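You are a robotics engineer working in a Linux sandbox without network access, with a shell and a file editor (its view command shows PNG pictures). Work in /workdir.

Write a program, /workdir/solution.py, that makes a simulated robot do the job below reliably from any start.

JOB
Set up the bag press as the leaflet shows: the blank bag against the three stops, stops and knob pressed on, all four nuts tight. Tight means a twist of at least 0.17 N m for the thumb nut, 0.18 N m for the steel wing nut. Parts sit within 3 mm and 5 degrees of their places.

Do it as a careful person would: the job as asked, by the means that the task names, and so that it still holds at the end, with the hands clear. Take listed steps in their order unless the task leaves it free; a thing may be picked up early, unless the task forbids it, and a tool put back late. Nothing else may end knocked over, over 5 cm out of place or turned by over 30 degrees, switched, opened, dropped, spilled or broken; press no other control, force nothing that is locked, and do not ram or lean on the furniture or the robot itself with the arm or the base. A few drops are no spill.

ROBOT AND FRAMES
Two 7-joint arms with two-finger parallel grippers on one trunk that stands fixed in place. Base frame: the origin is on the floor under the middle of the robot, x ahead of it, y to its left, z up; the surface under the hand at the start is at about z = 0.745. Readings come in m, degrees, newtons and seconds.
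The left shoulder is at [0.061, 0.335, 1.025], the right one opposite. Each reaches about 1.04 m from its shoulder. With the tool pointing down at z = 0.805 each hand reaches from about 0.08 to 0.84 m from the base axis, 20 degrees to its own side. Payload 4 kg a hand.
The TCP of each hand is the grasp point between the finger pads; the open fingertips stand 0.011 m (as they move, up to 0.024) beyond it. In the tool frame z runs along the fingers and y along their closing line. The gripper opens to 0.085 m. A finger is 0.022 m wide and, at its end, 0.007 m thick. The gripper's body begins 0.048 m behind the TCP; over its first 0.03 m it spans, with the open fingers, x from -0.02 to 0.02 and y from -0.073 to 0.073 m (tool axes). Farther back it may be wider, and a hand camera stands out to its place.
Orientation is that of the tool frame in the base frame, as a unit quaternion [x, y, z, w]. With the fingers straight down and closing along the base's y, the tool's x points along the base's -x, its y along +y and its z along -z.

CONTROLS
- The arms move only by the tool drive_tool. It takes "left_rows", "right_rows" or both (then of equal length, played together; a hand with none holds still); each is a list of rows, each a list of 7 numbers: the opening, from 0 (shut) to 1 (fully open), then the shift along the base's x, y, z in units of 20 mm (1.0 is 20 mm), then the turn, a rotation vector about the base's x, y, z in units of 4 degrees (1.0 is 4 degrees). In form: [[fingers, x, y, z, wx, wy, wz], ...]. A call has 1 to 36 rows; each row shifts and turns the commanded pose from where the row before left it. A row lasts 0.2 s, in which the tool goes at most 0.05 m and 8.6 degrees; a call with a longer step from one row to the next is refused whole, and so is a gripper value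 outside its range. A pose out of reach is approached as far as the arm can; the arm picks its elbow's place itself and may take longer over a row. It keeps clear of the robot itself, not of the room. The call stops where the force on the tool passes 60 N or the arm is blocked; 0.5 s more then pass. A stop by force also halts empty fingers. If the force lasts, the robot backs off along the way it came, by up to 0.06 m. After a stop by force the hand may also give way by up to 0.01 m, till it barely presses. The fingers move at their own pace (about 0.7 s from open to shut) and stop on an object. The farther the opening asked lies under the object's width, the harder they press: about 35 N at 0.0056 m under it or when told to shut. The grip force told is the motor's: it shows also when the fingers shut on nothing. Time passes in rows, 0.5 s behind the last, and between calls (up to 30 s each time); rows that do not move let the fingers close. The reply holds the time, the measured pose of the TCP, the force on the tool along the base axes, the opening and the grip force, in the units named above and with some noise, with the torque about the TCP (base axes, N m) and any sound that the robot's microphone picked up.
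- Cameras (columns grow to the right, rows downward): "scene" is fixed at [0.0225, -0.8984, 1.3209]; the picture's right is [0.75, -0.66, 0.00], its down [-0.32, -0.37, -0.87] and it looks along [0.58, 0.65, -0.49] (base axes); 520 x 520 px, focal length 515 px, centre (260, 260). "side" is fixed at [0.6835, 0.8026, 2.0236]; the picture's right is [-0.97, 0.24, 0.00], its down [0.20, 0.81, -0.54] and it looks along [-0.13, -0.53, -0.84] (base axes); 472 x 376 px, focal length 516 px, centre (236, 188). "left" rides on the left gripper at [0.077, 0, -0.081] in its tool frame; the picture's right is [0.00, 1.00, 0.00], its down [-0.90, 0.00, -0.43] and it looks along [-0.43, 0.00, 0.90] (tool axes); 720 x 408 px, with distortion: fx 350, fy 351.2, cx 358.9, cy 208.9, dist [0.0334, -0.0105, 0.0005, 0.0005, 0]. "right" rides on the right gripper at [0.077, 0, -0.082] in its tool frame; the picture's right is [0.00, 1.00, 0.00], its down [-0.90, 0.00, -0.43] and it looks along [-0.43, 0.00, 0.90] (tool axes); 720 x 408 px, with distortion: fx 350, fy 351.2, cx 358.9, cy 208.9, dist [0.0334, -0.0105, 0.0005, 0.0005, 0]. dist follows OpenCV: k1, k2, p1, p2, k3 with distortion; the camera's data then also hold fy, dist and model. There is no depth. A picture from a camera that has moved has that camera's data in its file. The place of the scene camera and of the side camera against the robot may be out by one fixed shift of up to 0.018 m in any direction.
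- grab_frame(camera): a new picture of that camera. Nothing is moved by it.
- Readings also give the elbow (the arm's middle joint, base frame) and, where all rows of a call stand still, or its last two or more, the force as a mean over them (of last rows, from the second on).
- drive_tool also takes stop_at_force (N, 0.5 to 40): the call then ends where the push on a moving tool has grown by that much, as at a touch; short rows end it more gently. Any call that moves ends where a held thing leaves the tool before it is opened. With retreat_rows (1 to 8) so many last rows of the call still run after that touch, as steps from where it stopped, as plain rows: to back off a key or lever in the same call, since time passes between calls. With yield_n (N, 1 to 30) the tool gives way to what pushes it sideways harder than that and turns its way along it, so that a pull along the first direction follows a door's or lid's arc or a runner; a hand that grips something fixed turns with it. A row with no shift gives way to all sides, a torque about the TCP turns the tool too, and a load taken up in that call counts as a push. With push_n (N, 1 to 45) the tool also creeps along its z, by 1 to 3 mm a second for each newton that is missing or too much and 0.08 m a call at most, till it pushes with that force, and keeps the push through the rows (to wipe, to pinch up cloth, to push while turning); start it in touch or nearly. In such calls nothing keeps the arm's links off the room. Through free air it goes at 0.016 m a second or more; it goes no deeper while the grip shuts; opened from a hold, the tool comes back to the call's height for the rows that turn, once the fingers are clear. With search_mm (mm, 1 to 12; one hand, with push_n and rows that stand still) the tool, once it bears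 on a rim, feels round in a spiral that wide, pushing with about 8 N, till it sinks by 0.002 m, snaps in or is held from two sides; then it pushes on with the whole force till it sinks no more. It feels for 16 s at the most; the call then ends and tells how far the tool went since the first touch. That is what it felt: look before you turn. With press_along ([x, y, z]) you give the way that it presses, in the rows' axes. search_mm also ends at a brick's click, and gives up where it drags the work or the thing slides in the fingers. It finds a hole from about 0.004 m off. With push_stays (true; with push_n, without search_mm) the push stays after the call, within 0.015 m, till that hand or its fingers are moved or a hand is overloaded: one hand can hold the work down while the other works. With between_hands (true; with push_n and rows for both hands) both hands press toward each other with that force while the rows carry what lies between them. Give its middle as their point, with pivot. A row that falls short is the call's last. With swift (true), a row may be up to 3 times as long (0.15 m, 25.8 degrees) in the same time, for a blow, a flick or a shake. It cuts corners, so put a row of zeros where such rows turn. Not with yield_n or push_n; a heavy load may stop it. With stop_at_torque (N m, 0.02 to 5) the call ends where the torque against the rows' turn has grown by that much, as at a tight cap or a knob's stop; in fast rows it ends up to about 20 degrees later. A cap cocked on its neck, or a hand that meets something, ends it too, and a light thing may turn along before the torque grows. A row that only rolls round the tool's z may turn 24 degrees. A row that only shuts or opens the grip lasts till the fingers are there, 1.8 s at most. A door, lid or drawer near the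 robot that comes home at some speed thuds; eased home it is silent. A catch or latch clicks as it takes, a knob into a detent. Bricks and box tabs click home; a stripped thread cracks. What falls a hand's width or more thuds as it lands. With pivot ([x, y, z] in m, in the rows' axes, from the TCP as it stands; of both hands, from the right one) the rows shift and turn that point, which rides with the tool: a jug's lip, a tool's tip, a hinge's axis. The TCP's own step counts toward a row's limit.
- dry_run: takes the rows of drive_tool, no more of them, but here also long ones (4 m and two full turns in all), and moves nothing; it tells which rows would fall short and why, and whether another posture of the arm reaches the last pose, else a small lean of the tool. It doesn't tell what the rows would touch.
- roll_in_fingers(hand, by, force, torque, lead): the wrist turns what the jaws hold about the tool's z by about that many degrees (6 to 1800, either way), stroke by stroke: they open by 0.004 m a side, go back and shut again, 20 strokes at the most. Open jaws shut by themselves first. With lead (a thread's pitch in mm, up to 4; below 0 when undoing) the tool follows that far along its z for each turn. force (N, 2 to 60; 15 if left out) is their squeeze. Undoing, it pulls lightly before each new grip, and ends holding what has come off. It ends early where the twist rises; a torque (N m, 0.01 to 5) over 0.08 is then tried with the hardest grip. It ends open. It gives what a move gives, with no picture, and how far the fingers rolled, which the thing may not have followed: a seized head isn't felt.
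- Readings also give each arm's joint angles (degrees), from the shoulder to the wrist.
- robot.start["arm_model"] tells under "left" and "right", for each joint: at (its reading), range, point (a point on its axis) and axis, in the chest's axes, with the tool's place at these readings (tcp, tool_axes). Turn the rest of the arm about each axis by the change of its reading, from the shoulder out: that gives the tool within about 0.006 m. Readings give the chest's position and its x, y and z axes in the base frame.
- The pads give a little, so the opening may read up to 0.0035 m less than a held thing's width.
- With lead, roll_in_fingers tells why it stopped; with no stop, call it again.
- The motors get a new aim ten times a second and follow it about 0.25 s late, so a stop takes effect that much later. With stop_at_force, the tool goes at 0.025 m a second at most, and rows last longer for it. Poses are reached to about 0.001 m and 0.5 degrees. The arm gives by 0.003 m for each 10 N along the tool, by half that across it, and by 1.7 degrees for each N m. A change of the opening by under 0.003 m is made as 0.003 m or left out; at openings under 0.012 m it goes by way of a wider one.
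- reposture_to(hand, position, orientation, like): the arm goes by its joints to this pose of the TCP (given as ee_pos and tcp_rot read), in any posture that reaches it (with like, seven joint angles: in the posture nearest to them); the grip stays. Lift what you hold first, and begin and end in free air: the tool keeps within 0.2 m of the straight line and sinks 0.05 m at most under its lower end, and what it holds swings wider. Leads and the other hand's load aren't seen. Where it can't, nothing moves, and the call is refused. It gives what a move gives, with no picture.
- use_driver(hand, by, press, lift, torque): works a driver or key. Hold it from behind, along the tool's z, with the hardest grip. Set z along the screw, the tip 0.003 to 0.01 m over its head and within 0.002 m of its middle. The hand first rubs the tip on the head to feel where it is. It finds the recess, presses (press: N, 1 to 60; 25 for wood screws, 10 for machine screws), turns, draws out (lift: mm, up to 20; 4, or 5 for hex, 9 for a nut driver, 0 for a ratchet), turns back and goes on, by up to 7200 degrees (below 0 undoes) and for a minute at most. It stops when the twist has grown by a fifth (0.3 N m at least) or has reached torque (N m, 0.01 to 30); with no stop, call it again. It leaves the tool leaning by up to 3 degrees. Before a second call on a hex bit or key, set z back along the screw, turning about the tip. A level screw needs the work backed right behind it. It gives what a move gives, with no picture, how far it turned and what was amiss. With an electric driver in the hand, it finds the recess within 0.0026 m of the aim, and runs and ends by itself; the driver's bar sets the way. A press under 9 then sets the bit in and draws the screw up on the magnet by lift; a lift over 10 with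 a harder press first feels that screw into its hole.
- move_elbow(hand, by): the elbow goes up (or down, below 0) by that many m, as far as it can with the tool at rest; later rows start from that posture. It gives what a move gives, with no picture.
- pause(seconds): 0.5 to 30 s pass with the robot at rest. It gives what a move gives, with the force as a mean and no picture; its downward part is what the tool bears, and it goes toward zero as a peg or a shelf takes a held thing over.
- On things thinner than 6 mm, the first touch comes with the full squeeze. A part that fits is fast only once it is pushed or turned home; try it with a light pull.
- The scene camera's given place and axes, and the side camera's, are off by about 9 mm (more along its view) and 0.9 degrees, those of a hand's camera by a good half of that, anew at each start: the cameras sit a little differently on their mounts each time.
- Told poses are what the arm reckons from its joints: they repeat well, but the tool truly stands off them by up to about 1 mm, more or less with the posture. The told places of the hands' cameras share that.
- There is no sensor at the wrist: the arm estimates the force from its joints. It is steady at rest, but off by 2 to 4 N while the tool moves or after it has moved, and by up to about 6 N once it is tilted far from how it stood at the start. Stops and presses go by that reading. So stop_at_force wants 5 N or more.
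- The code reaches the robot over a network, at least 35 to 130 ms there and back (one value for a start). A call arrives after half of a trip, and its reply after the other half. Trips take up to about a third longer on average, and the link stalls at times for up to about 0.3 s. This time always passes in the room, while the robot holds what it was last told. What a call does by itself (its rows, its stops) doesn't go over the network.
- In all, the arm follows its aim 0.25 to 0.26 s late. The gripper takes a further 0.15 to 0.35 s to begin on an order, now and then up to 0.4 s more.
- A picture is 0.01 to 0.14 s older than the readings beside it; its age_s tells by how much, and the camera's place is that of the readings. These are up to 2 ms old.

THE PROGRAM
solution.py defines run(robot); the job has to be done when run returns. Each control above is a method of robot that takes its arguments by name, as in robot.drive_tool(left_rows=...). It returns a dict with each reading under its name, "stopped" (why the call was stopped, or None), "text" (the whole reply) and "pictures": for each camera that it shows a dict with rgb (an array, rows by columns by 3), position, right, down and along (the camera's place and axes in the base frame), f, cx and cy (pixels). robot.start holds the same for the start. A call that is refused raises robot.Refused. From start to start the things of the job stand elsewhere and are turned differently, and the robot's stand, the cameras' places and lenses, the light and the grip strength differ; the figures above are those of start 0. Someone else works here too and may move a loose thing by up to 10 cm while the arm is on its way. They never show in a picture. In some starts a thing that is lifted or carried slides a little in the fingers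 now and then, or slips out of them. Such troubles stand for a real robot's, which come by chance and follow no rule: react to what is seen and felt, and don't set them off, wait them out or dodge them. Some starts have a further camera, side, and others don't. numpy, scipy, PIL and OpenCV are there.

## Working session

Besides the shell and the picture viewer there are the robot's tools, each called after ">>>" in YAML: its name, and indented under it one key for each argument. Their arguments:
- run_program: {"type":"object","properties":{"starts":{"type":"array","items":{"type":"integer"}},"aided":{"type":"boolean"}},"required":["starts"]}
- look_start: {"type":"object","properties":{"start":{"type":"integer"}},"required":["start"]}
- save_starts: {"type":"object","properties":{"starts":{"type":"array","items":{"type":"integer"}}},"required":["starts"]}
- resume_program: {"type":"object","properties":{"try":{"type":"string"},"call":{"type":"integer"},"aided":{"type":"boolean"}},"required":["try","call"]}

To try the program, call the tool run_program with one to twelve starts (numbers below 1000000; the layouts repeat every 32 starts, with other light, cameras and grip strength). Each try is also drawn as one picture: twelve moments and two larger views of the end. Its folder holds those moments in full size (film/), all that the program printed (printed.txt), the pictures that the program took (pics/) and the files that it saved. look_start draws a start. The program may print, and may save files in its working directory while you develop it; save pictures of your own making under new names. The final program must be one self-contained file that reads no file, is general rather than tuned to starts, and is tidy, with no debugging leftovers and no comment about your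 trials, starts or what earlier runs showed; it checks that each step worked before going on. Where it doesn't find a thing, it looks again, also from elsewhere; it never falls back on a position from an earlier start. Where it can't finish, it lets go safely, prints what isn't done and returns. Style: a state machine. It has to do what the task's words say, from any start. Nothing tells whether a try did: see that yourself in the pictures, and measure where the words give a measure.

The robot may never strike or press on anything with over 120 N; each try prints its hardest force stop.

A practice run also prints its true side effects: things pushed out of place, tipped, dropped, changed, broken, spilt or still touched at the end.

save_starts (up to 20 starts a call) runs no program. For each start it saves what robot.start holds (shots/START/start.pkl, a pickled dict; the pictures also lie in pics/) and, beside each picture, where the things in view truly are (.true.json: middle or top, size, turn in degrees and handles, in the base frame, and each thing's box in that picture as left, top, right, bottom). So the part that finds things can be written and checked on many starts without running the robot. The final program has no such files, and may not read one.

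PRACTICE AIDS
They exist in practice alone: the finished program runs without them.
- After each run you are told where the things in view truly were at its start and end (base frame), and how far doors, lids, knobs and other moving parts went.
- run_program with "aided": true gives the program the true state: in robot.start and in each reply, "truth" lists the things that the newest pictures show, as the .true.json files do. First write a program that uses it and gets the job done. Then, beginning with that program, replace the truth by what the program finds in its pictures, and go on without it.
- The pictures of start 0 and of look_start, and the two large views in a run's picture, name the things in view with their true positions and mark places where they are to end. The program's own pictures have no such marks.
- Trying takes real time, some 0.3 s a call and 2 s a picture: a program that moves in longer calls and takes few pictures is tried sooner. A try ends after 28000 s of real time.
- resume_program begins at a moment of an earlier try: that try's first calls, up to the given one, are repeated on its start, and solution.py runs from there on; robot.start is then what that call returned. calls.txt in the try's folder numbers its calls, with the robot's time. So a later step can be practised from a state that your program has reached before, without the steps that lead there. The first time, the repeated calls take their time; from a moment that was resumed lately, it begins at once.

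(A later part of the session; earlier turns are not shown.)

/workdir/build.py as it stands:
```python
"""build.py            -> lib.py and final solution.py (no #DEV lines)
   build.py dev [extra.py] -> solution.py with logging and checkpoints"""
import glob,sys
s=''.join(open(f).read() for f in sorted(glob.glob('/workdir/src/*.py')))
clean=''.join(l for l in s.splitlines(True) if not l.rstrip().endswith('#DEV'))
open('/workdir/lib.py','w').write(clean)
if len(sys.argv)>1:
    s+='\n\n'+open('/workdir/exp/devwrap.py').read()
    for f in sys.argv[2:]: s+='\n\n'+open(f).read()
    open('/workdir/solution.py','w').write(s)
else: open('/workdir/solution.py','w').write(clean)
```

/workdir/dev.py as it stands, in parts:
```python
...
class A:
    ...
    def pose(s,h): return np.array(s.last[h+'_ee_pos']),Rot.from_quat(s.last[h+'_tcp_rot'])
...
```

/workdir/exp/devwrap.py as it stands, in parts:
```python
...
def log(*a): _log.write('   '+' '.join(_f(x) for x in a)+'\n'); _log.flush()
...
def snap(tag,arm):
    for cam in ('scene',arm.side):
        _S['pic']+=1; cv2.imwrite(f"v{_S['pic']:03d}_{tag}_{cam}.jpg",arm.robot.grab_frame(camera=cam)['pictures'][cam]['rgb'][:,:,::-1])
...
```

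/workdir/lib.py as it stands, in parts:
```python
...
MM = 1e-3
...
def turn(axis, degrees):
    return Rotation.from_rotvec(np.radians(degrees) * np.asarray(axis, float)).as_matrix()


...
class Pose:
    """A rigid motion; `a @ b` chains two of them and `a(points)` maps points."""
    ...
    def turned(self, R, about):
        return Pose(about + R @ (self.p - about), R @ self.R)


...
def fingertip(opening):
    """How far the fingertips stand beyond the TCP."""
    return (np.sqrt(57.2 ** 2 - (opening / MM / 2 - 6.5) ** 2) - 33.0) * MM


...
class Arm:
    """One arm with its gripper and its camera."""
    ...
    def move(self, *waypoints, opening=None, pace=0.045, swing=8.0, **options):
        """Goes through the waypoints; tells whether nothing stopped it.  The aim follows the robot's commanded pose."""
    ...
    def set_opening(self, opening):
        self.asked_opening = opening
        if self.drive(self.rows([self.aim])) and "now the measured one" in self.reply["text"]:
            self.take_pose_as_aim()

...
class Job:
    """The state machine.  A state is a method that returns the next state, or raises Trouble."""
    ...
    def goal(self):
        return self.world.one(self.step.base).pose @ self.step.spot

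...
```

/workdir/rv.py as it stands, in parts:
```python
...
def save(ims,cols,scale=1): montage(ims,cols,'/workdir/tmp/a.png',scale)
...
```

>>> run_program:
  starts: [322,326,327,285,291,240,288]

```text
start 322: the program ran to its end; ended at 515 s after 263 calls; force stops 0; side effects: none; picture: runs/044_start322/film.png
truly, at the start (base frame, m): screen rest middle [0.568, -0.281, 0.765], turned -35.0 degrees; screen rest middle [0.425, -0.579, 0.761], turned -24.0 degrees; hinge block middle [0.652, -0.365, 0.764], turned -107.0 degrees; hinge block middle [0.794, -0.375, 0.764], turned 22.0 degrees; hinge bar middle [0.688, 0.232, 0.776], turned -90.0 degrees; hinge keeper middle [0.644, -0.536, 0.758], turned 36.0 degrees; hinge keeper middle [0.646, -0.415, 0.758], turned -80.0 degrees; flat paper bag middle [0.754, 0.24, 0.815], turned -90.0 degrees; small printing screen middle [0.521, 0.247, 0.768], turned -125.0 degrees; clamp jaw middle [0.579, -0.432, 0.759], turned -90.0 degrees; clamp jaw middle [0.579, -0.494, 0.759], turned -90.0 degrees; small squeegee middle [0.728, -0.457, 0.787], turned -87.0 degrees; register stop middle [0.478, -0.316, 0.763], turned -87.0 degrees; register stop middle [0.42, -0.351, 0.763], turned 31.0 degrees; register stop middle [0.484, -0.402, 0.763], turned -149.0 degrees; thumb nut middle [0.517, -0.295, 0.762], turned -90.0 degrees
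truly, at the end (base frame, m): screen rest middle [0.568, -0.281, 0.765], turned -35.0 degrees; screen rest middle [0.425, -0.579, 0.761], turned -24.0 degrees; hinge block middle [0.715, 0.038, 0.782], turned -90.0 degrees; hinge block middle [0.715, -0.198, 0.782], turned -87.0 degrees; hinge bar middle [0.689, -0.082, 0.794], turned -90.0 degrees; hinge keeper middle [0.644, -0.536, 0.758], turned 36.0 degrees; hinge keeper middle [0.646, -0.415, 0.758], turned -80.0 degrees; flat paper bag middle [0.595, -0.098, 0.773], turned -90.0 degrees; small printing screen middle [0.521, 0.247, 0.768], turned -125.0 degrees; clamp jaw middle [0.579, -0.432, 0.759], turned -90.0 degrees; clamp jaw middle [0.579, -0.494, 0.759], turned -90.0 degrees; small squeegee middle [0.458, -0.079, 0.807], turned 90.0 degrees; register stop middle [0.597, 0.055, 0.781], turned -31.0 degrees; register stop middle [0.528, 0.042, 0.781], turned 110.0 degrees; register stop middle [0.528, -0.202, 0.781], turned -97.0 degrees; thumb nut middle [0.517, -0.295, 0.762], turned -90.0 degrees
bag: it slipped out of the fingers
The bag press is set up.
left 0 t 515 real 754 calls 263

start 326: the program ran to its end; ended at 590 s after 306 calls; force stops 0; side effects: none; picture: runs/044_start326/film.png
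truly, at the start (base frame, m): screen rest middle [0.528, -0.338, 0.765], turned 169.0 degrees; screen rest middle [0.351, -0.281, 0.762], turned -2.0 degrees; hinge block middle [0.527, -0.264, 0.764], turned -167.0 degrees; hinge block middle [0.775, -0.339, 0.764], turned 76.0 degrees; hinge bar middle [0.638, 0.282, 0.776], turned -90.0 degrees; hinge keeper middle [0.757, -0.399, 0.758], turned -44.0 degrees; hinge keeper middle [0.518, -0.491, 0.758], turned 108.0 degrees; flat paper bag middle [0.704, 0.29, 0.815], turned -90.0 degrees; small printing screen middle [0.477, 0.346, 0.768], turned -10.0 degrees; clamp jaw middle [0.529, -0.382, 0.759], turned -90.0 degrees; clamp jaw middle [0.529, -0.444, 0.759], turned -90.0 degrees; small squeegee middle [0.626, -0.322, 0.787], turned -4.0 degrees; register stop middle [0.367, -0.218, 0.763], turned 163.0 degrees; register stop middle [0.43, -0.265, 0.763], turned 22.0 degrees; register stop middle [0.427, -0.351, 0.763], turned 135.0 degrees; thumb nut middle [0.467, -0.245, 0.762], turned -90.0 degrees
truly, at the end (base frame, m): screen rest middle [0.528, -0.338, 0.765], turned 169.0 degrees; screen rest middle [0.351, -0.281, 0.762], turned -2.0 degrees; hinge block middle [0.664, 0.089, 0.782], turned -91.0 degrees; hinge block middle [0.664, -0.148, 0.782], turned -90.0 degrees; hinge bar middle [0.638, -0.03, 0.794], turned -90.0 degrees; hinge keeper middle [0.757, -0.399, 0.758], turned -44.0 degrees; hinge keeper middle [0.518, -0.491, 0.758], turned 108.0 degrees; flat paper bag middle [0.545, -0.05, 0.773], turned -90.0 degrees; small printing screen middle [0.477, 0.346, 0.768], turned -10.0 degrees; clamp jaw middle [0.529, -0.382, 0.759], turned -90.0 degrees; clamp jaw middle [0.529, -0.444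, 0.759], turned -90.0 degrees; small squeegee middle [0.408, -0.029, 0.807], turned 90.0 degrees; register stop middle [0.547, 0.105, 0.781], turned -134.0 degrees; register stop middle [0.477, 0.092, 0.781], turned 43.0 degrees; register stop middle [0.477, -0.152, 0.781], turned -159.0 degrees; thumb nut middle [0.467, -0.245, 0.762], turned -90.0 degrees
hinge block: it slipped out of the fingers
The bag press is set up.
left 0 t 590 real 833 calls 306

start 327: the program ran to its end; ended at 514 s after 280 calls; force stops 0; side effects: none; picture: runs/044_start327/film.png
truly, at the start (base frame, m): screen rest middle [0.632, -0.196, 0.765], turned 56.0 degrees; screen rest middle [0.519, -0.473, 0.761], turned -15.0 degrees; hinge block middle [0.77, -0.299, 0.764], turned 112.0 degrees; hinge block middle [0.633, -0.456, 0.763], turned -178.0 degrees; hinge bar middle [0.638, 0.332, 0.776], turned -90.0 degrees; hinge keeper middle [0.351, -0.385, 0.755], turned -3.0 degrees; hinge keeper middle [0.524, -0.266, 0.758], turned 172.0 degrees; flat paper bag middle [0.704, 0.34, 0.815], turned -90.0 degrees; small printing screen middle [0.466, 0.352, 0.768], turned -98.0 degrees; clamp jaw middle [0.529, -0.332, 0.759], turned -90.0 degrees; clamp jaw middle [0.529, -0.394, 0.759], turned -90.0 degrees; small squeegee middle [0.697, -0.29, 0.789], turned -90.0 degrees; register stop middle [0.377, -0.196, 0.763], turned 54.0 degrees; register stop middle [0.409, -0.278, 0.763], turned 41.0 degrees; register stop middle [0.37, -0.316, 0.763], turned 135.0 degrees; thumb nut middle [0.427, -0.212, 0.762], turned 109.0 degrees
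truly, at the end (base frame, m): screen rest middle [0.632, -0.196, 0.765], turned 56.0 degrees; screen rest middle [0.519, -0.473, 0.761], turned -15.0 degrees; hinge block middle [0.666, 0.139, 0.782], turned -90.0 degrees; hinge block middle [0.666, -0.098, 0.782], turned -89.0 degrees; hinge bar middle [0.64, 0.019, 0.794], turned -90.0 degrees; hinge keeper middle [0.351, -0.385, 0.755], turned -3.0 degrees; hinge keeper middle [0.524, -0.266, 0.758], turned 172.0 degrees; flat paper bag middle [0.544, 0.002, 0.773], turned -90.0 degrees; small printing screen middle [0.466, 0.352, 0.768], turned -98.0 degrees; clamp jaw middle [0.529, -0.332, 0.759], turned -90.0 degrees; clamp jaw middle [0.529, -0.394, 0.759], turned -90.0 degrees; small squeegee middle [0.408, 0.022, 0.807], turned -90.0 degrees; register stop middle [0.547, 0.155, 0.781], turned 115.0 degrees; register stop middle [0.478, 0.142, 0.781], turned -45.0 degrees; register stop middle [0.478, -0.102, 0.781], turned -155.0 degrees; thumb nut middle [0.427, -0.212, 0.762], turned 109.0 degrees
The bag press is set up.
left 0 t 514 real 747 calls 280

start 285: the program ran to its end; ended at 503 s after 253 calls; force stops 0; side effects: press bag broken; picture: runs/044_start285/film.png
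truly, at the start (base frame, m): screen rest middle [0.441, -0.493, 0.765], turned 73.0 degrees; screen rest middle [0.666, -0.206, 0.765], turned -91.0 degrees; hinge block middle [0.596, -0.487, 0.764], turned -132.0 degrees; hinge block middle [0.585, -0.274, 0.764], turned 19.0 degrees; hinge bar middle [0.638, 0.282, 0.776], turned -90.0 degrees; hinge keeper middle [0.597, -0.361, 0.758], turned -179.0 degrees; hinge keeper middle [0.674, -0.477, 0.758], turned 180.0 degrees; flat paper bag middle [0.704, 0.29, 0.815], turned -90.0 degrees; small printing screen middle [0.477, 0.342, 0.768], turned 15.0 degrees; clamp jaw middle [0.529, -0.382, 0.759], turned -90.0 degrees; clamp jaw middle [0.529, -0.444, 0.759], turned -90.0 degrees; small squeegee middle [0.783, -0.387, 0.787], turned -113.0 degrees; register stop middle [0.374, -0.235, 0.763], turned 171.0 degrees; register stop middle [0.375, -0.296, 0.763], turned 122.0 degrees; register stop middle [0.383, -0.364, 0.763], turned -152.0 degrees; thumb nut middle [0.467, -0.245, 0.762], turned -90.0 degrees
truly, at the end (base frame, m): screen rest middle [0.441, -0.493, 0.765], turned 73.0 degrees; screen rest middle [0.666, -0.206, 0.765], turned -91.0 degrees; hinge block middle [0.665, -0.147, 0.782], turned -90.0 degrees; hinge block middle [0.665, 0.089, 0.782], turned -93.0 degrees; hinge bar middle [0.638, -0.028, 0.794], turned -90.0 degrees; hinge keeper middle [0.597, -0.361, 0.758], turned -179.0 degrees; hinge keeper middle [0.674, -0.477, 0.758], turned 180.0 degrees; flat paper bag middle [0.544, -0.048, 0.773], turned -90.0 degrees; small printing screen middle [0.477, 0.342, 0.768], turned 15.0 degrees; clamp jaw middle [0.529, -0.382, 0.759], turned -90.0 degrees; clamp jaw middle [0.529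, -0.444, 0.759], turned -90.0 degrees; small squeegee middle [0.408, -0.031, 0.807], turned -90.0 degrees; register stop middle [0.547, 0.105, 0.781], turned -120.0 degrees; register stop middle [0.478, 0.093, 0.781], turned -138.0 degrees; register stop middle [0.478, -0.151, 0.781], turned -172.0 degrees; thumb nut middle [0.467, -0.245, 0.762], turned -90.0 degrees
The bag press is set up.
left 0 t 503 real 749 calls 253

start 291: the program ran to its end; ended at 507 s after 255 calls; force stops 0; side effects: none; picture: runs/044_start291/film.png
truly, at the start (base frame, m): screen rest middle [0.366, -0.261, 0.765], turned -177.0 degrees; screen rest middle [0.529, -0.316, 0.765], turned -90.0 degrees; hinge block middle [0.679, -0.454, 0.764], turned -5.0 degrees; hinge block middle [0.607, -0.276, 0.764], turned 66.0 degrees; hinge bar middle [0.638, 0.282, 0.776], turned -90.0 degrees; hinge keeper middle [0.595, -0.475, 0.758], turned -16.0 degrees; hinge keeper middle [0.62, -0.215, 0.758], turned 117.0 degrees; flat paper bag middle [0.704, 0.29, 0.815], turned -90.0 degrees; small printing screen middle [0.495, 0.282, 0.768], turned -90.0 degrees; clamp jaw middle [0.529, -0.382, 0.759], turned -90.0 degrees; clamp jaw middle [0.529, -0.444, 0.759], turned -90.0 degrees; small squeegee middle [0.778, -0.329, 0.787], turned 16.0 degrees; register stop middle [0.41, -0.245, 0.763], turned -90.0 degrees; register stop middle [0.41, -0.307, 0.763], turned -90.0 degrees; register stop middle [0.373, -0.327, 0.763], turned 64.0 degrees; thumb nut middle [0.45, -0.237, 0.762], turned 94.0 degrees
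truly, at the end (base frame, m): screen rest middle [0.366, -0.261, 0.765], turned -177.0 degrees; screen rest middle [0.529, -0.316, 0.765], turned -90.0 degrees; hinge block middle [0.663, -0.15, 0.782], turned -87.0 degrees; hinge block middle [0.664, 0.088, 0.782], turned -90.0 degrees; hinge bar middle [0.637, -0.031, 0.794], turned -90.0 degrees; hinge keeper middle [0.595, -0.475, 0.758], turned -16.0 degrees; hinge keeper middle [0.62, -0.215, 0.758], turned 117.0 degrees; flat paper bag middle [0.544, -0.049, 0.773], turned -91.0 degrees; small printing screen middle [0.495, 0.282, 0.768], turned -90.0 degrees; clamp jaw middle [0.529, -0.382, 0.759], turned -90.0 degrees; clamp jaw middle [0.529, -0.444, 0.759], turned -90.0 degrees; small squeegee middle [0.407, -0.028, 0.807], turned 89.0 degrees; register stop middle [0.547, 0.105, 0.781], turned -35.0 degrees; register stop middle [0.477, 0.092, 0.781], turned 11.0 degrees; register stop middle [0.476, -0.152, 0.781], turned 50.0 degrees; thumb nut middle [0.45, -0.237, 0.762], turned 94.0 degrees
The bag press is set up.
left 0 t 507 real 741 calls 255

start 240: the program ran to its end; ended at 550 s after 286 calls; force stops 0; side effects: none; picture: runs/044_start240/film.png
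truly, at the start (base frame, m): screen rest middle [0.71, -0.352, 0.765], turned 91.0 degrees; screen rest middle [0.79, -0.398, 0.765], turned 140.0 degrees; hinge block middle [0.696, -0.192, 0.764], turned -23.0 degrees; hinge block middle [0.64, -0.275, 0.764], turned 138.0 degrees; hinge bar middle [0.738, 0.332, 0.776], turned -90.0 degrees; hinge keeper middle [0.867, -0.355, 0.758], turned 147.0 degrees; hinge keeper middle [0.897, -0.274, 0.758], turned 93.0 degrees; flat paper bag middle [0.804, 0.34, 0.815], turned -90.0 degrees; small printing screen middle [0.578, 0.357, 0.768], turned -68.0 degrees; clamp jaw middle [0.629, -0.332, 0.759], turned -90.0 degrees; clamp jaw middle [0.629, -0.394, 0.759], turned -90.0 degrees; small squeegee middle [0.775, -0.228, 0.787], turned -127.0 degrees; register stop middle [0.51, -0.195, 0.763], turned -90.0 degrees; register stop middle [0.507, -0.236, 0.763], turned 95.0 degrees; register stop middle [0.51, -0.293, 0.763], turned 121.0 degrees; thumb nut middle [0.567, -0.21, 0.762], turned 24.0 degrees
truly, at the end (base frame, m): screen rest middle [0.71, -0.352, 0.765], turned 91.0 degrees; screen rest middle [0.79, -0.398, 0.765], turned 140.0 degrees; hinge block middle [0.765, 0.139, 0.782], turned -93.0 degrees; hinge block middle [0.765, -0.098, 0.782], turned -90.0 degrees; hinge bar middle [0.739, 0.023, 0.794], turned -90.0 degrees; hinge keeper middle [0.867, -0.355, 0.758], turned 147.0 degrees; hinge keeper middle [0.897, -0.274, 0.758], turned 93.0 degrees; flat paper bag middle [0.644, 0.001, 0.773], turned -90.0 degrees; small printing screen middle [0.578, 0.357, 0.768], turned -68.0 degrees; clamp jaw middle [0.629, -0.332, 0.759], turned -90.0 degrees; clamp jaw middle [0.629, -0.394, 0.759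], turned -90.0 degrees; small squeegee middle [0.509, 0.021, 0.807], turned -90.0 degrees; register stop middle [0.578, -0.102, 0.781], turned 169.0 degrees; register stop middle [0.647, 0.155, 0.781], turned -174.0 degrees; register stop middle [0.578, 0.142, 0.781], turned -144.0 degrees; thumb nut middle [0.567, -0.21, 0.762], turned 24.0 degrees
stop: it has been moved
The bag press is set up.
left 0 t 550 real 781 calls 286

start 288: the program ran to its end; ended at 681 s after 345 calls; force stops 0; side effects: none; picture: runs/044_start288/film.png
truly, at the start (base frame, m): screen rest middle [0.611, -0.254, 0.765], turned 60.0 degrees; screen rest middle [0.49, -0.466, 0.765], turned -176.0 degrees; hinge block middle [0.827, -0.33, 0.764], turned 106.0 degrees; hinge block middle [0.693, -0.301, 0.764], turned 83.0 degrees; hinge bar middle [0.688, 0.282, 0.776], turned -90.0 degrees; hinge keeper middle [0.814, -0.412, 0.758], turned 20.0 degrees; hinge keeper middle [0.66, -0.431, 0.758], turned -90.0 degrees; flat paper bag middle [0.754, 0.29, 0.815], turned -90.0 degrees; small printing screen middle [0.523, 0.371, 0.768], turned 98.0 degrees; clamp jaw middle [0.579, -0.382, 0.759], turned -90.0 degrees; clamp jaw middle [0.579, -0.444, 0.759], turned -90.0 degrees; small squeegee middle [0.729, -0.536, 0.759], turned -147.0 degrees; register stop middle [0.417, -0.273, 0.763], turned -64.0 degrees; register stop middle [0.42, -0.334, 0.763], turned 60.0 degrees; register stop middle [0.5, -0.412, 0.763], turned -141.0 degrees; thumb nut middle [0.517, -0.245, 0.762], turned -90.0 degrees
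truly, at the end (base frame, m): screen rest middle [0.611, -0.254, 0.765], turned 60.0 degrees; screen rest middle [0.49, -0.466, 0.765], turned -176.0 degrees; hinge block middle [0.713, -0.149, 0.782], turned -90.0 degrees; hinge block middle [0.714, 0.088, 0.782], turned -91.0 degrees; hinge bar middle [0.687, -0.031, 0.794], turned -90.0 degrees; hinge keeper middle [0.814, -0.412, 0.758], turned 20.0 degrees; hinge keeper middle [0.66, -0.431, 0.758], turned -90.0 degrees; flat paper bag middle [0.594, -0.049, 0.773], turned -90.0 degrees; small printing screen middle [0.523, 0.371, 0.768], turned 98.0 degrees; clamp jaw middle [0.579, -0.382, 0.759], turned -90.0 degrees; clamp jaw middle [0.579, -0.444, 0.759], turned -90.0 degrees; small squeegee middle [0.458, -0.031, 0.807], turned 90.0 degrees; register stop middle [0.597, 0.105, 0.781], turned -118.0 degrees; register stop middle [0.527, 0.092, 0.781], turned -25.0 degrees; register stop middle [0.526, -0.152, 0.781], turned 144.0 degrees; thumb nut middle [0.517, -0.245, 0.762], turned -90.0 degrees
squeegee: the arm found no way
squeegee: it meets something on its way in
The bag press is set up.
left 0 t 681 real 918 calls 345
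```

```bash
cd /workdir && grep -l "broken" runs/*/printed.txt; for s in 285 322 326 327 291 240 288; do echo == $s; grep -E "^   (bag|nudged|go failed|MISS|REFUSED|STOPPED|gripped 0.00|HEARD [^s])|recheck|lay_bag" runs/044_start$s/log.txt | cut -c1-170; done; cat runs/044_start285/printed.txt
```

```text
== 285
   HEARD heard: snap
   HEARD heard: snap
   HEARD heard: snap
   gripped 0.001 0.004 [-0.011 0.845 -0.19]
lay_bag bag #195 t380 v33 left
   MISS [2.2 -0.73 9.1] [-0.147 -0.594 0.152] [1.8 0.1 14.0] 
   bag [1.734 0.904 -0.014] 0.178 1.327
   nudged (145 0 0) [0.013 6.2 0] [-1.186 -1.962 0] -2.3 [-0.7 -2.8 0.3]
   bag [-0.983 1.07 -0.005] 0.201 1.309
   MISS [0.281 0.411 3.2] [-0.099 -0.403 0.139] [0 0.3 6.3] 
   nudged (99 57.5 0) [-5.9 0.01 -0] [0.398 1.201 0.8] 0.475 [1.3 0.1 2.5]
   bag [-1.017 -0.294 0.006] -0.186 1.318
recheck_bag  #248 t492 v41 right
   bag [-1.063 -0.267 -0.022] -0.199 1.297
== 322
   HEARD heard: snap
   HEARD heard: snap
   HEARD heard: snap
   MISS [-1.101 -1.695 -4.4] [-0.079 0.353 -1.418] [-1.4 -4.6 -0.7] 
   MISS [-0.742 -1.332 -4.0] [-0.172 -0.04 -1.084] [-0.5 -0.2 1.2] 
   MISS [-1.646 0.427 -2.5] [-0.274 -0.143 -0.681] [-2.0 -2.9 0.9] 
   gripped 0.001 0.004 [-0.066 -0.057 0.214]
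   STOPPED stopped in row 4 (left hand): the held thing left the tool
   gripped 0.001 0.004 [-0.165 -0.083 -0.248]
lay_bag bag #207 t408 v35 left
   bag [1.392 0.478 0.039] 0.118 1.281
   nudged (145 0 0) [-0.003 5.9 0] [0.455 -0.973 -0.1] -3.4 [-2.3 -4.5 1]
   bag [-0.444 0.719 0.026] 0.055 1.249
   MISS [0.248 0.092 3.9] [-0.099 -0.064 0.102] [-2.4 -2.0 4.1] 
   nudged (99 57.5 0) [-5.3 -0.006 0] [0.962 0.198 0.7] 1.249 [0.9 -2.3 -0.7]
   bag [-0.52 -0.3 0.026] -0.225 1.253
recheck_bag  #258 t503 v43 right
   bag [-0.411 -0.297 0.026] -0.235 1.238
== 326
   HEARD heard: snap
   HEARD heard: snap
   HEARD heard: snap
   MISS [-4.8 0.385 -0.699] [-0.078 0.812 0.796] [0.4 -1.2 -0.1] 
   MISS [-3.7 0.597 -0.822] [0.198 0.939 0.362] [1.3 -0.5 1.7] 
   MISS [-3.0 0.597 -0.422] [-0.144 0.596 0.332] [1.5 0.5 2.5] 
   STOPPED stopped in row 4 (right hand): the held thing left the tool
   gripped 0.001 0.004 [0.173 -0.35 -0.549]
lay_bag bag #258 t507 v35 left
   bag [3.7 0.242 -0.004] -0.139 1.32
   nudged (145 0 0) [0.007 8.2 0] [0.004 -0.529 0] -3.6 [3.3 0.5 1.2]
   bag [-0.061 0.14 -0.007] -0.08 1.298
recheck_bag  #301 t579 v42 right
   bag [0.054 0.151 0.025] -0.036 1.314
== 327
   HEARD heard: snap
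   HEARD heard: snap
   HEARD heard: snap
   gripped 0.001 0.004 [-0.345 0.042 -0.103]
lay_bag bag #216 t402 v37 left
   bag [1.431 1.106 -0.049] 0.05 1.305
   nudged (145 0 0) [0.011 5.9 0] [-0.386 -0.968 0.5] -2.1 [2.8 -3.9 -1.5]
   bag [-1.362 1.374 -0.047] -0.018 1.267
   nudged (-137 57.5 0) [-5.9 0.015 -0] [-0.198 -0.43 0.9] -0.086 [1.4 0.7 0.2]
   bag [-1.273 0.356 -0.052] 0.365 1.265
   nudged (99 57.5 0) [-5.5 0.012 -0] [-0.042 -0.323 0.4] 0.111 [2.7 0.7 1]
   bag [-1.291 -0.621 -0.044] 0.009 1.295
recheck_bag  #275 t502 v46 right
   bag [-1.253 -0.557 -0.04] 0.047 1.276
== 291
   HEARD heard: snap
   HEARD heard: snap
   HEARD heard: snap
   MISS [1.603 -0.632 -4.9] [-0.334 0.92 -0.117] [1.5 -0.4 -1.7] 
   MISS [1.436 -1.12 -4.7] [0 1.031 0.229] [0 -1.1 -0.4] 
   go failed True None [-0.001 0.001 0.005]
   gripped 0.001 0.004 [0.253 -0.455 -0.824]
lay_bag bag #197 t385 v33 left
   bag [2.9 0.975 0.021] 0.051 1.331
   nudged (145 0 0) [0.041 7.4 -0] [-0.346 -0.344 0] -3.0 [-1.8 -3.3 -0.5]
   bag [-0.921 0.814 0.016] 0.113 1.306
   MISS [-0.137 0.317 3.2] [-0.099 -0.242 0.339] [-2.1 -0.3 3.8] 
   nudged (99 57.5 0) [-5.5 0.03 -0] [-0.028 -0.313 0.4] 0.455 [1.1 -0.6 1]
   bag [-0.857 -0.286 0.016] -0.229 1.3
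   MISS [-0.051 -1.689 0.902] [-0.246 0.264 -1.7] [1.7 -0.5 0.1] 
   MISS [0.111 -1.985 0.924] [-0.243 0.081 -1.297] [0.8 -0.5 -1.4] 
recheck_bag  #250 t496 v41 right
   bag [-1 -0.209 -0.019] -0.2 1.317
== 240
   HEARD heard: snap
   HEARD heard: snap
   HEARD heard: snap
   gripped 0.001 0.004 [1.158 0.299 -0.464]
lay_bag bag #226 t437 v39 left
   MISS [-3.8 1.223 -18.2] [0 -0.324 -0.085] [-1.4 2.7 -0.7] 
   go failed False None [-0.073 0.001 0.112]
   bag [1.7 0.575 0.03] 0 1.308
   nudged (145 0 0) [0.003 6.2 0] [-0.274 -0.575 0.8] -3.0 [-1.3 0.1 -0.5]
   bag [-0.521 0.535 0.014] -0.007 1.288
   nudged (-20 57.5 0) [-5.0 0.003 0] [0.919 1.043 0.8] 0.154 [2.3 0.4 4.6]
   bag [-0.512 -0.629 0.008] 0.006 1.311
recheck_bag  #281 t540 v47 right
   bag [-0.322 -0.693 0.042] 0.008 1.273
== 288
   HEARD heard: snap
   HEARD heard: snap
   HEARD heard: snap
   MISS [-3.0 -2.4 -1.999] [-0.347 1.145 -0] [-0.5 0.5 -0.1] 
   MISS [-2.8 -1.635 -2.2] [-0 1.26 -0.115] [-1.3 1.4 -0.5] 
   gripped 0.001 0.004 [-0.369 -0.375 0.452]
lay_bag bag #234 t452 v39 left
   bag [4.8 0.478 -0.011] 0.314 1.315
   nudged (145 0 0) [0.059 9.3 0] [-0.025 -1.298 0.3] -3.5 [-0.9 -0.5 0.6]
   bag [-1.19 1.106 -0.017] 0.301 1.303
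   MISS [-0.104 -0.508 3.4] [-0.016 0.066 -0.146] [-2.2 4.5 6.1] 
   nudged (99 57.5 0) [-6.1 0.039 0] [0.422 0.253 0.6] 0.708 [1.6 3.4 3.6]
   bag [-1.218 0.014 -0.022] -0.055 1.308
   go failed False None [0.004 0.086 -0.085]
   go failed False None [0.233 -0.091 -0.269]
   go failed False None [0.233 -0.091 -0.269]
   MISS [-0.083 -0.953 3.9] [0.403 0.078 0.026] [0.3 0.7 4.4] 
recheck_bag  #340 t668 v55 left
   bag [-1.239 -0.02 -0.017] -0.048 1.307
The bag press is set up.
left 0 t 503 real 749 calls 253
```

```bash
cd /workdir && for s in 285 322 326 327 291 240 288; do echo == $s; grep -E -A9 "^seat (hinge bar|squeegee)" runs/044_start$s/log.txt | grep -E "^seat|lead|seat|TROUBLE" | cut -c1-130; done
```

```text
== 285
seat hinge bar #168 t332 v30 left
   lead [0.021 0.945 -0.551] [0.7 -0.1 -2.2]
   lead [0.021 0.545 -0.451] [-0.6 -0.4 -1.5]
   lead [0.523 -1.055 0.449] [-1.1 -0.4 -1.6]
   lead [-0.378 -0.066 -0.855] [0.3 -1.3 -1.1]
   lead [-0.279 0.934 -1.055] [-0.1 -0.3 -2.0]
   seat [0.321 0.134 8.3] [0.143 -0.158 0.064] [0.5 0 -2.3] stopped in row 6 (left hand): the force on the too
   seat [-2.3 0.234 2.6] [-1.156 0.148 -0.355] [-1.1 0.5 1] stopped in row 2 (left hand): it sank and bears ag
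   seat [-1.779 1.134 -2.9] [-0.509 0 -0.024] [0 0.3 -0.2] stopped in row 2 (left hand): it sank and bears ag
seat squeegee #232 t456 v40 right
   lead [0.5 0.19 0.665] [-0.1 -0.3 -0.3]
   lead [0.3 0.39 -0.235] [0.1 -0.6 0.7]
   lead [0.299 0.69 0.465] [0.1 -0.4 0.3]
   lead [0.7 0.096 -0.038] [0.5 -1 -0.6]
   lead [0.601 -0.204 -0.438] [0.1 -0.6 -0.6]
   seat [0.601 0.296 2.8] [-0.317 0.063 0.154] [0 0.3 1.3] stopped in row 7 (right hand): the force on the to
   seat [1.101 -1.104 0.262] [0.344 -0.082 -0.023] [1.6 2.2 -0.5] 
== 322
seat hinge bar #170 t323 v30 right
   lead [0.22 0.279 -0.15] [-0.5 0.8 -1.8]
   lead [-0.28 0.379 -0.05] [-2.0 -1.1 -1.2]
   lead [0.508 0.579 0.45] [-0.8 -1.2 -1.8]
   lead [0.615 0.08 0.273] [-1.4 -1 -2.2]
   lead [0.419 0.58 0.473] [-0.1 -1.9 -2.6]
   seat [0.419 0.78 4.3] [-0.075 -0.008 -0.03] [1 -2.3 -1.8] stopped in row 8 (right hand): the force on the to
   seat [-0.181 -2.6 -1.327] [1.577 0.274 -1.626] [1.2 -1.3 3.4] 
seat squeegee #244 t486 v42 right
   lead [0.587 -0.344 0.68] [-1.6 -2.8 -2.0]
   lead [0.487 0.056 0.38] [-2.4 -0.9 -0.7]
   lead [0.379 0.456 0.78] [-2.2 0.1 -0.3]
   lead [0.788 0.136 0.439] [-2.6 -0.5 0.2]
   lead [0.591 0.336 0.039] [-2.1 -1.8 -0.2]
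   seat [0.691 -0.464 1.439] [0.134 -0.069 -0.099] [-2.9 -3.5 0.4] stopped in row 8 (right hand): the force on the to
== 326
seat hinge bar #233 t468 v32 left
   lead [0.242 0.648 -0.153] [0.9 2.7 -2.0]
   lead [-0.158 0.048 -0.653] [1.4 2.5 -1.1]
   lead [0.046 -0.552 -0.153] [2.9 1.5 0.2]
   lead [-0.557 -0.173 -0.163] [2.0 1 -0.3]
   lead [0.342 -0.073 -0.063] [1.9 1.1 -2.5]
   seat [0.542 -0.373 0.837] [0.635 -0.161 -0.039] [3.3 1.5 -0.6] stopped in row 9 (left hand): the force on the too
seat squeegee #287 t561 v41 right
   lead [0.48 0.105 -0.806] [0.3 0.8 0.4]
   lead [-0.12 -0.195 0.094] [-1.2 -0.1 0.2]
   lead [-0.127 -0.995 0.594] [-2.8 -2.9 0.9]
   lead [0.181 -0.377 0.718] [-1.7 -1.1 1.7]
   lead [0.184 1.123 1.018] [-0.7 1.3 1]
   seat [-0.016 0.023 -0.182] [-0.239 -0.082 0.073] [-1.7 -0.3 1.4] stopped in row 8 (right hand): the force on the to
== 327
seat hinge bar #189 t351 v34 left
   lead [-0.097 -0.362 -0.672] [0.5 1.3 -3.0]
   lead [0.403 -0.062 -0.572] [1 1.4 -1.7]
   lead [0.11 3.0 -0.172] [-0.1 4.8 -0.8]
   lead [-0.194 2.5 -0.827] [2.4 2.3 -2.1]
   lead [0.304 0.674 -0.327] [1.5 3.0 -3.3]
   seat [0.404 0.274 12.8] [0.063 0.332 0.034] [1.2 1.5 -2.0] stopped in row 4 (left hand): the force on the too
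   seat [-1.296 1.274 3.5] [0.306 -0.074 0.035] [2.5 -0.6 -0.8] stopped in row 2 (left hand): it sank and bears ag
   seat [0.904 0.774 3.2] [0.063 0.818 0.032] [-0.8 -0.3 -0.8] stopped in row 2 (left hand): it sank and bears ag
seat squeegee #261 t486 v45 right
   lead [-0.02 0.586 -0.166] [-0.5 -0.1 0.2]
   lead [-0.32 0.386 -0.066] [-2.2 0.5 0.7]
   lead [0.079 -1.814 0.134] [-2.0 -3.7 2.4]
   lead [0.18 -1.128 0.116] [-0.3 -2.4 0.3]
   lead [0.181 0.572 0.216] [-0.3 -0.9 0.6]
   seat [0.081 -0.128 -0.884] [0.012 0 -0.311] [0.5 0.1 -0.2] stopped in row 8 (right hand): the force on the to
== 291
seat hinge bar #168 t341 v30 left
   lead [-0.432 -0.086 0.801] [-1.6 -0.9 -3.9]
   lead [-0.332 -0.086 0.001] [-1.3 -0.4 -3.4]
   lead [0.062 1.114 0.301] [0 3.2 -2.2]
   lead [-0.535 0.562 0.24] [-1.4 1.4 -2.0]
   lead [-0.432 -0.038 0.34] [-0.9 -1 -2.7]
   seat [-0.432 0.562 -1.06] [0.719 -0.079 -0.225] [0.1 0.5 -1.9] stopped in row 9 (left hand): the force on the too
seat squeegee #234 t460 v40 right
   lead [-0.197 0.151 -0.019] [0.3 0.6 0.7]
   lead [-0.097 -0.149 -0.219] [0.5 0.2 -1.1]
   lead [0.027 -0.049 -0.619] [0.8 0.5 -1.6]
   lead [0.301 0.081 -0.318] [0.1 -0.4 -1.6]
   lead [0.292 -1.019 0.982] [-0.1 -3.4 0]
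   seat [0.192 -2.9 7.8] [0.486 0.322 0.254] [1.3 -1 -1.2] stopped in row 5 (right hand): the force on the to
   seat [-0.708 -0.119 -1.918] [1.215 0.239 -1.691] [0.6 2.2 -2.2] 
== 240
seat hinge bar #201 t393 v36 left
   lead [0.076 0.051 -0.207] [-0.8 2.3 -3.0]
   lead [-0.124 0.051 -0.307] [-1.2 2.3 -2.5]
   lead [-0.524 -2.3 0.493] [-0.6 -1.8 0]
   lead [-0.124 -2.0 0.713] [-1 -2.0 -1.7]
   lead [0.176 0.058 -0.487] [1 1.6 -0.8]
   seat [0.276 0.058 -0.387] [-0.286 0.203 -0.294] [-2.2 1.1 0.1] stopped in row 9 (left hand): the force on the too
seat squeegee #267 t522 v46 right
   lead [0.148 -0.249 0.025] [2.2 1.5 -0.1]
   lead [0.448 -0.049 0.025] [0.6 1.2 0.8]
   lead [0.651 0.351 0.125] [1.7 2.1 0.3]
   lead [0.247 0.387 -0.192] [1.1 2.8 0.9]
   lead [0.046 0.487 -0.492] [1 0.4 0.7]
   seat [0.146 0.687 -0.792] [-0.256 -0.021 0.275] [2.3 -0.5 2.4] stopped in row 8 (right hand): the force on the to
== 288
seat hinge bar #209 t413 v36 left
   lead [0.006 0.413 1.062] [-0.2 1.4 -4.0]
   lead [-0.394 -0.387 -0.138] [-0.1 2.0 -3.9]
   lead [0.107 -0.187 0.562] [0.7 1.6 -3.4]
   lead [-0.194 -0.047 -0.674] [0 1.3 -3.2]
   lead [-0.094 0.353 -0.474] [0.8 2.8 -3.2]
   seat [-0.194 -0.047 -1.274] [0.097 0.007 0.073] [1.4 2.8 -0.4] stopped in row 9 (left hand): the force on the too
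seat squeegee #301 t608 v50 left
   lead [-0.036 0.001 -0.105] [1 1.8 -0.9]
   TROUBLE it meets something on its way in
seat squeegee #326 t651 v54 left
   lead [-0.266 -0.264 -0.038] [0.1 2.1 0.3]
   lead [-0.066 -0.064 -0.338] [0.5 1.7 -0.7]
   lead [0.268 1.236 0.362] [-0.2 5.7 1.8]
   lead [0.429 0.747 0.388] [0.4 6.2 3.1]
   lead [-0.383 -0.153 0.088] [1.2 3.4 1.2]
   seat [-0.083 -0.953 -2.1] [0.403 0.078 0.026] [0.3 0.7 4.4] 
```

View /workdir/runs/044_start285/film.png

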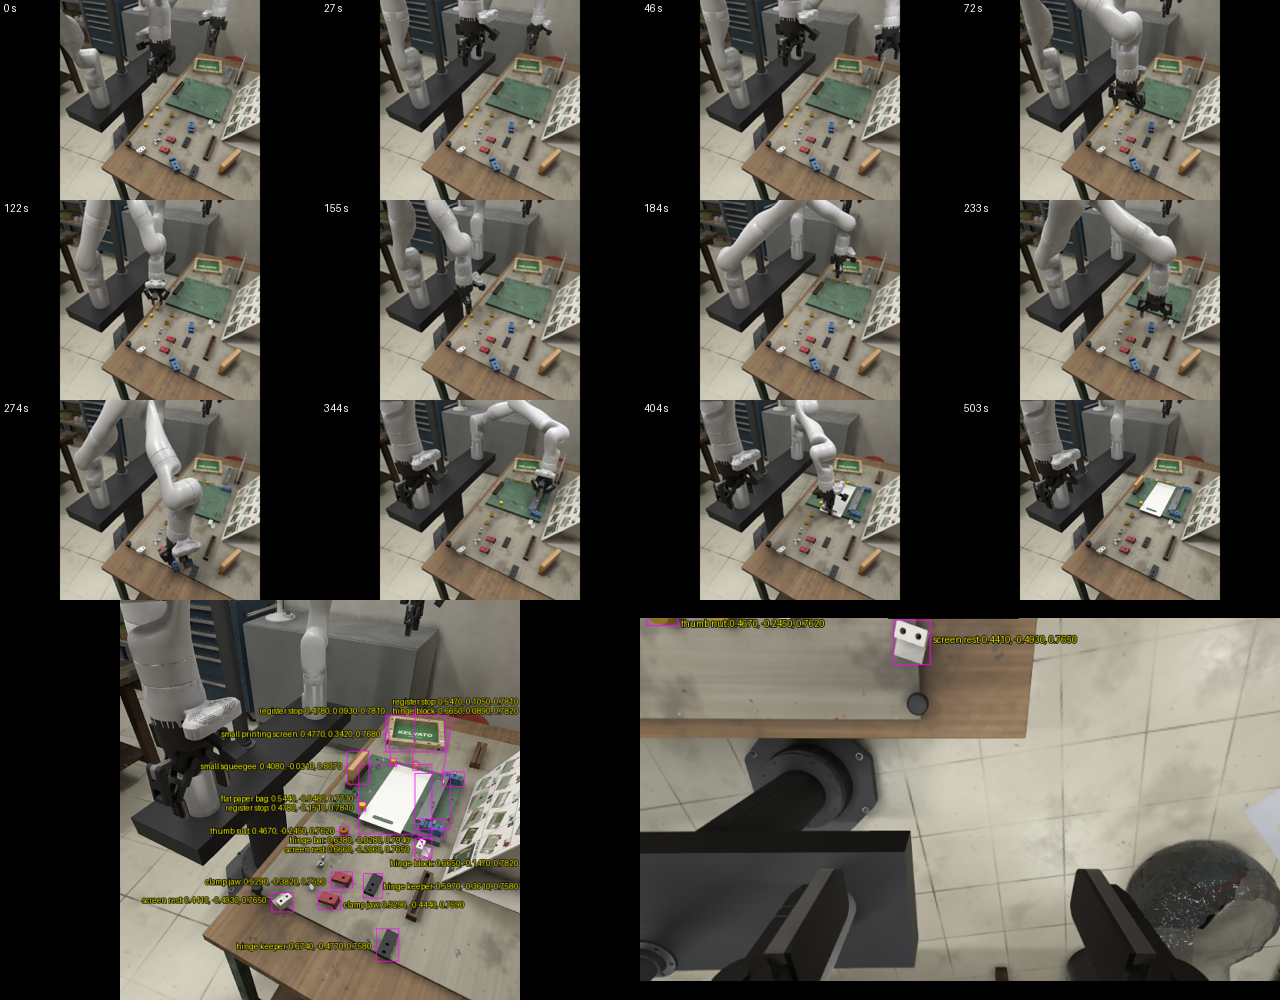

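```bash
cd /workdir && grep -n -B14 -A6 "^lay_bag" runs/044_start285/log.txt | cut -c1-200; sed -n 186,204p runs/044_start285/calls.txt; for f in runs/0{3[4-9],4[0-9]}_start*/log.txt; do grep -A3 "^lay_bag" $f | grep -E "MISS|STOPPED" | sed "s|^|${f:5:12}|" | cut -c1-130; done; ls runs/044_start285/film
```

```text
141-   seat [-2.3 0.234 2.6] [-1.156 0.148 -0.355] [-1.1 0.5 1] stopped in row 2 (left hand): it sank and bears ag
142-   seat [-1.779 1.134 -2.9] [-0.509 0 -0.024] [0 0.3 -0.2] stopped in row 2 (left hand): it sank and bears ag
143-fasten hinge bar #180 t354 v30 left
144-check hinge bar #180 t354 v30 left
145-   in place [-0.072 1.143 -0.147] [0.14 0.138 -0.182] 0.835 0.82
146-choose bag #184 t357 v31 left
147-inspect bag #184 t357 v31 left
148-   inspect bag ([2.1 14.6 -1.807] [0.706 0.29 0.815] -89.8 93.0 1.013)
149-plan bag #188 t365 v32 left
150-   transfer left final 0.025 w 4.0 pick [0.702 0.29 0.878] -89.8 [0.388 -3.0 0] put [0.494 -0.052 0.894] -90.0 [0 -0 0]
151-grasp bag #188 t365 v32 left
152-   pregrasp [-0.572 -0.001 0] [-0 -0 -0.266] (68.5 117.7) 0.568
153-   gripped 0.001 0.004 [-0.011 0.845 -0.19]
154-carry bag #194 t375 v33 left
155:lay_bag bag #195 t380 v33 left
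156-   MISS [2.2 -0.73 9.1] [-0.147 -0.594 0.152] [1.8 0.1 14.0] 
157-align_bag bag #199 t392 v33 left
158-   bag [1.734 0.904 -0.014] 0.178 1.327
159-nudge_bag bag #203 t396 v34 left
160-   nudged (145 0 0) [0.013 6.2 0] [-1.186 -1.962 0] -2.3 [-0.7 -2.8 0.3]
161-align_bag bag #207 t408 v34 left
186 363.9 s grab_frame
187 365.0 s drive_tool
188 365.4 s grab_frame
189 369.4 s drive_tool
190 369.8 s grab_frame
191 370.7 s drive_tool
192 372.5 s drive_tool
193 373.9 s drive_tool
194 375.3 s drive_tool
195 380.0 s drive_tool
196 382.8 s drive_tool
197 384.4 s drive_tool
198 389.0 s drive_tool
199 391.8 s drive_tool
200 395.0 s drive_tool
201 395.4 s grab_frame
202 396.5 s drive_tool
203 396.9 s grab_frame
204 401.8 s drive_tool
035_start240   MISS [-4.6 0.565 -17.9] [-0.082 -0.405 0.042] [-0.2 -0.2 0.3] 
038_start278   MISS [-5.4 1.492 -22.5] [-0.162 -0.486 0.174] [-1.7 0.5 -0.6] 
038_start280   MISS [-4.8 1.143 -23.3] [-0.243 -0.567 0.193] [-0.4 -0.7 -1.2] 
039_start279   MISS [-24.1 1.327 -39.8] [-0.029 -0.324 0.055] [-1.6 1 0.2] 
040_start299   MISS [-3.3 0.049 0.443] [-0.067 -1.159 0.169] [1.5 0.8 2.6] 
040_start299   MISS [-3.1 0.849 0.477] [-0.243 -1.378 -0.323] [2.1 -0.5 3.5] 
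040_start299   MISS [-28.2 0.85 -39.3] [-0.243 -1.378 -0.323] [2.0 -0.4 3.2] 
040_start303   MISS [-6.2 0.878 8.1] [-0.081 -0.405 -0.077] [0.5 0.5 -0.9] 
040_start303   MISS [-27.8 1.88 -32.6] [-0.405 -0.729 -0.159] [0.1 0 -0.8] 
042_start326   MISS [1.133 0.128 5.3] [0.059 -0.507 -0.051] [4.0 -0.8 8.4] 
044_start240   MISS [-3.8 1.223 -18.2] [0 -0.324 -0.085] [-1.4 2.7 -0.7] 
044_start285   MISS [2.2 -0.73 9.1] [-0.147 -0.594 0.152] [1.8 0.1 14.0] 
00_0s.png
01_27s.png
02_46s.png
03_72s.png
04_122s.png
05_155s.png
06_184s.png
07_233s.png
08_274s.png
09_344s.png
10_404s.png
11_503s.png
```

```bash
cd /workdir && cat conf.sh; cat > exp/lay.py <<'EOF'
def HOOK(job):
    m0=Arm.move
    def lay(self):
        arm, bag = self.arm, self.thing
        tool, foot = self.target @ bag.in_hand.inv, self.target((0, -57.5 * MM, 0))
        across = self.goal.R[:, 0]
        leaning = tool.turned(turn(across, -10), foot)
        snap('before',arm)
        log('start',(arm.pose.p-tool.p)/MM,arm.force)
        arm.move(tool, leaning, pace=0.006, swing=3)
        log('lowered',(arm.pose.p-arm.aim.p)/MM,arm.force); snap('low',arm)
        self.holding = False
        arm.set_opening(0.022)
        log('opened',(arm.pose.p-arm.aim.p)/MM,arm.force); snap('open',arm)
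        top = self.target((0, 57.5 * MM, 0))
        tips = leaning((0, 0, fingertip(0.022) - 0.014))
        along = (tips - top) @ across * across
        arc = [Pose(foot + turn(across, -angle) @ (top - foot) + along - 0.011 * self.goal.R[:, 1] - (fingertip(0.022) - 0.014) * tool.R[:, 2], tool.R)
               for angle in range(20, 61, 5)]
        for a in arc:
            arm.move(a, pace=0.008, swing=3); log('arc',(arm.pose.p-arm.aim.p)/MM,arm.force)
        snap('arc',arm)
        return None
    Job.lay_bag=lay
EOF
./conf.sh 044_start285 194 '"real":300,"troubles":1,"keep_steps":1' exp/lay.py; cat tmp/conf.json
```

```text
#!/bin/bash
# conf.sh RUN CALL 'extra json' [hook]
printf '{"resume":["/workdir/runs/%s/ck_%04d.pkl"],%s}' $1 $2 "$3" > /workdir/tmp/conf.json; cd /workdir; ls runs/$1/ck_$(printf %04d $2).pkl; python3 build.py dev $4
runs/044_start285/ck_0194.pkl
{"resume":["/workdir/runs/044_start285/ck_0194.pkl"],"real":300,"troubles":1,"keep_steps":1}
```

>>> resume_program:
  try: "044_start285"
  call: 194

```text
start 285: the program ran to its end; ended at 395 s after 20 calls; force stops 0; side effects: none; picture: runs/045_start285/film.png
truly, at the start (base frame, m): screen rest middle [0.441, -0.493, 0.765], turned 73.0 degrees; screen rest middle [0.666, -0.206, 0.765], turned -91.0 degrees; hinge block middle [0.596, -0.487, 0.764], turned -132.0 degrees; hinge block middle [0.585, -0.274, 0.764], turned 19.0 degrees; hinge bar middle [0.638, 0.282, 0.776], turned -90.0 degrees; hinge keeper middle [0.597, -0.361, 0.758], turned -179.0 degrees; hinge keeper middle [0.674, -0.477, 0.758], turned 180.0 degrees; flat paper bag middle [0.704, 0.29, 0.815], turned -90.0 degrees; small printing screen middle [0.477, 0.342, 0.768], turned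 15.0 degrees; clamp jaw middle [0.529, -0.382, 0.759], turned -90.0 degrees; clamp jaw middle [0.529, -0.444, 0.759], turned -90.0 degrees; small squeegee middle [0.783, -0.387, 0.787], turned -113.0 degrees; register stop middle [0.374, -0.235, 0.763], turned 171.0 degrees; register stop middle [0.375, -0.296, 0.763], turned 122.0 degrees; register stop middle [0.383, -0.364, 0.763], turned -152.0 degrees; thumb nut middle [0.467, -0.245, 0.762], turned -90.0 degrees
truly, at the end (base frame, m): screen rest middle [0.441, -0.493, 0.765], turned 73.0 degrees; screen rest middle [0.666, -0.206, 0.765], turned -91.0 degrees; hinge block middle [0.665, -0.148, 0.782], turned -90.0 degrees; hinge block middle [0.665, 0.089, 0.782], turned -93.0 degrees; hinge bar middle [0.638, -0.029, 0.794], turned -90.0 degrees; hinge keeper middle [0.597, -0.361, 0.758], turned -179.0 degrees; hinge keeper middle [0.674, -0.477, 0.758], turned 180.0 degrees; flat paper bag middle [0.546, -0.052, 0.773], turned -90.0 degrees; small printing screen middle [0.477, 0.342, 0.768], turned 15.0 degrees; clamp jaw middle [0.529, -0.382, 0.759], turned -90.0 degrees; clamp jaw middle [0.529, -0.444, 0.759], turned -90.0 degrees; small squeegee middle [0.783, -0.387, 0.787], turned -113.0 degrees; register stop middle [0.478, 0.092, 0.781], turned -138.0 degrees; register stop middle [0.478, -0.152, 0.781], turned -172.0 degrees; thumb nut middle [0.467, -0.245, 0.762], turned -90.0 degrees; thumb nut middle [0.467, -0.303, 0.762], turned -90.0 degrees
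left 2 t 394 real 31 calls 214
```

```bash
cd /workdir && cat runs/045_start285/log.txt; ls runs/045_start285/*.jpg; cat > tmp/q4.py <<'EOF'
from rv import *
fs=sorted(glob.glob('/workdir/runs/045_start285/v*.jpg'))
ims=[]
for f in fs:
    im=cv2.imread(f)
    ims.append(cv2.resize(im[130:330,230:430],None,fx=2,fy=2,interpolation=cv2.INTER_CUBIC) if 'scene' in f else im[8:,160:560])
save(ims[::2]+ims[1::2],4,0.85)
EOF
./py tmp/q4.py
```

```text
   resumed /workdir/runs/044_start285/ck_0194.pkl
carry bag #194 t0 v1 left
   start [-0.594 -0.421 36.0] [-0.6 0.5 0.2]
   MISS [1.802 -1.43 9.3] [0 -0.755 -0.023] [1.9 0.1 13.8] 
   lowered [1.802 -1.43 9.3] [1.9 0.1 13.8]
   opened [1.802 -1.33 9.2] [-0.7 0.5 1.6]
   arc [0.073 -0.233 1.313] [-0.4 -0.1 0.5]
   arc [-0.096 -0.337 0.352] [0.5 1 1]
   arc [-0.694 0.06 -0.215] [0.9 0.5 0.8]
   arc [0.444 -0.144 0.275] [-0.9 0.7 1.2]
   arc [-0.715 -0.547 0.283] [-0.7 1 0.5]
   arc [-0.812 -0.05 -0.04] [0.3 1.4 1.8]
   arc [-0.09 -0.453 -0.143] [-0.6 0.4 1]
   arc [0.003 -0.255 0.816] [0.5 1.2 0.2]
   arc [-0.287 -0.057 -0.122] [-0.3 0.7 0.3]
runs/045_start285/v001_before_scene.jpg
runs/045_start285/v002_before_left.jpg
runs/045_start285/v003_low_scene.jpg
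runs/045_start285/v004_low_left.jpg
runs/045_start285/v005_open_scene.jpg
runs/045_start285/v006_open_left.jpg
runs/045_start285/v007_arc_scene.jpg
runs/045_start285/v008_arc_left.jpg
```

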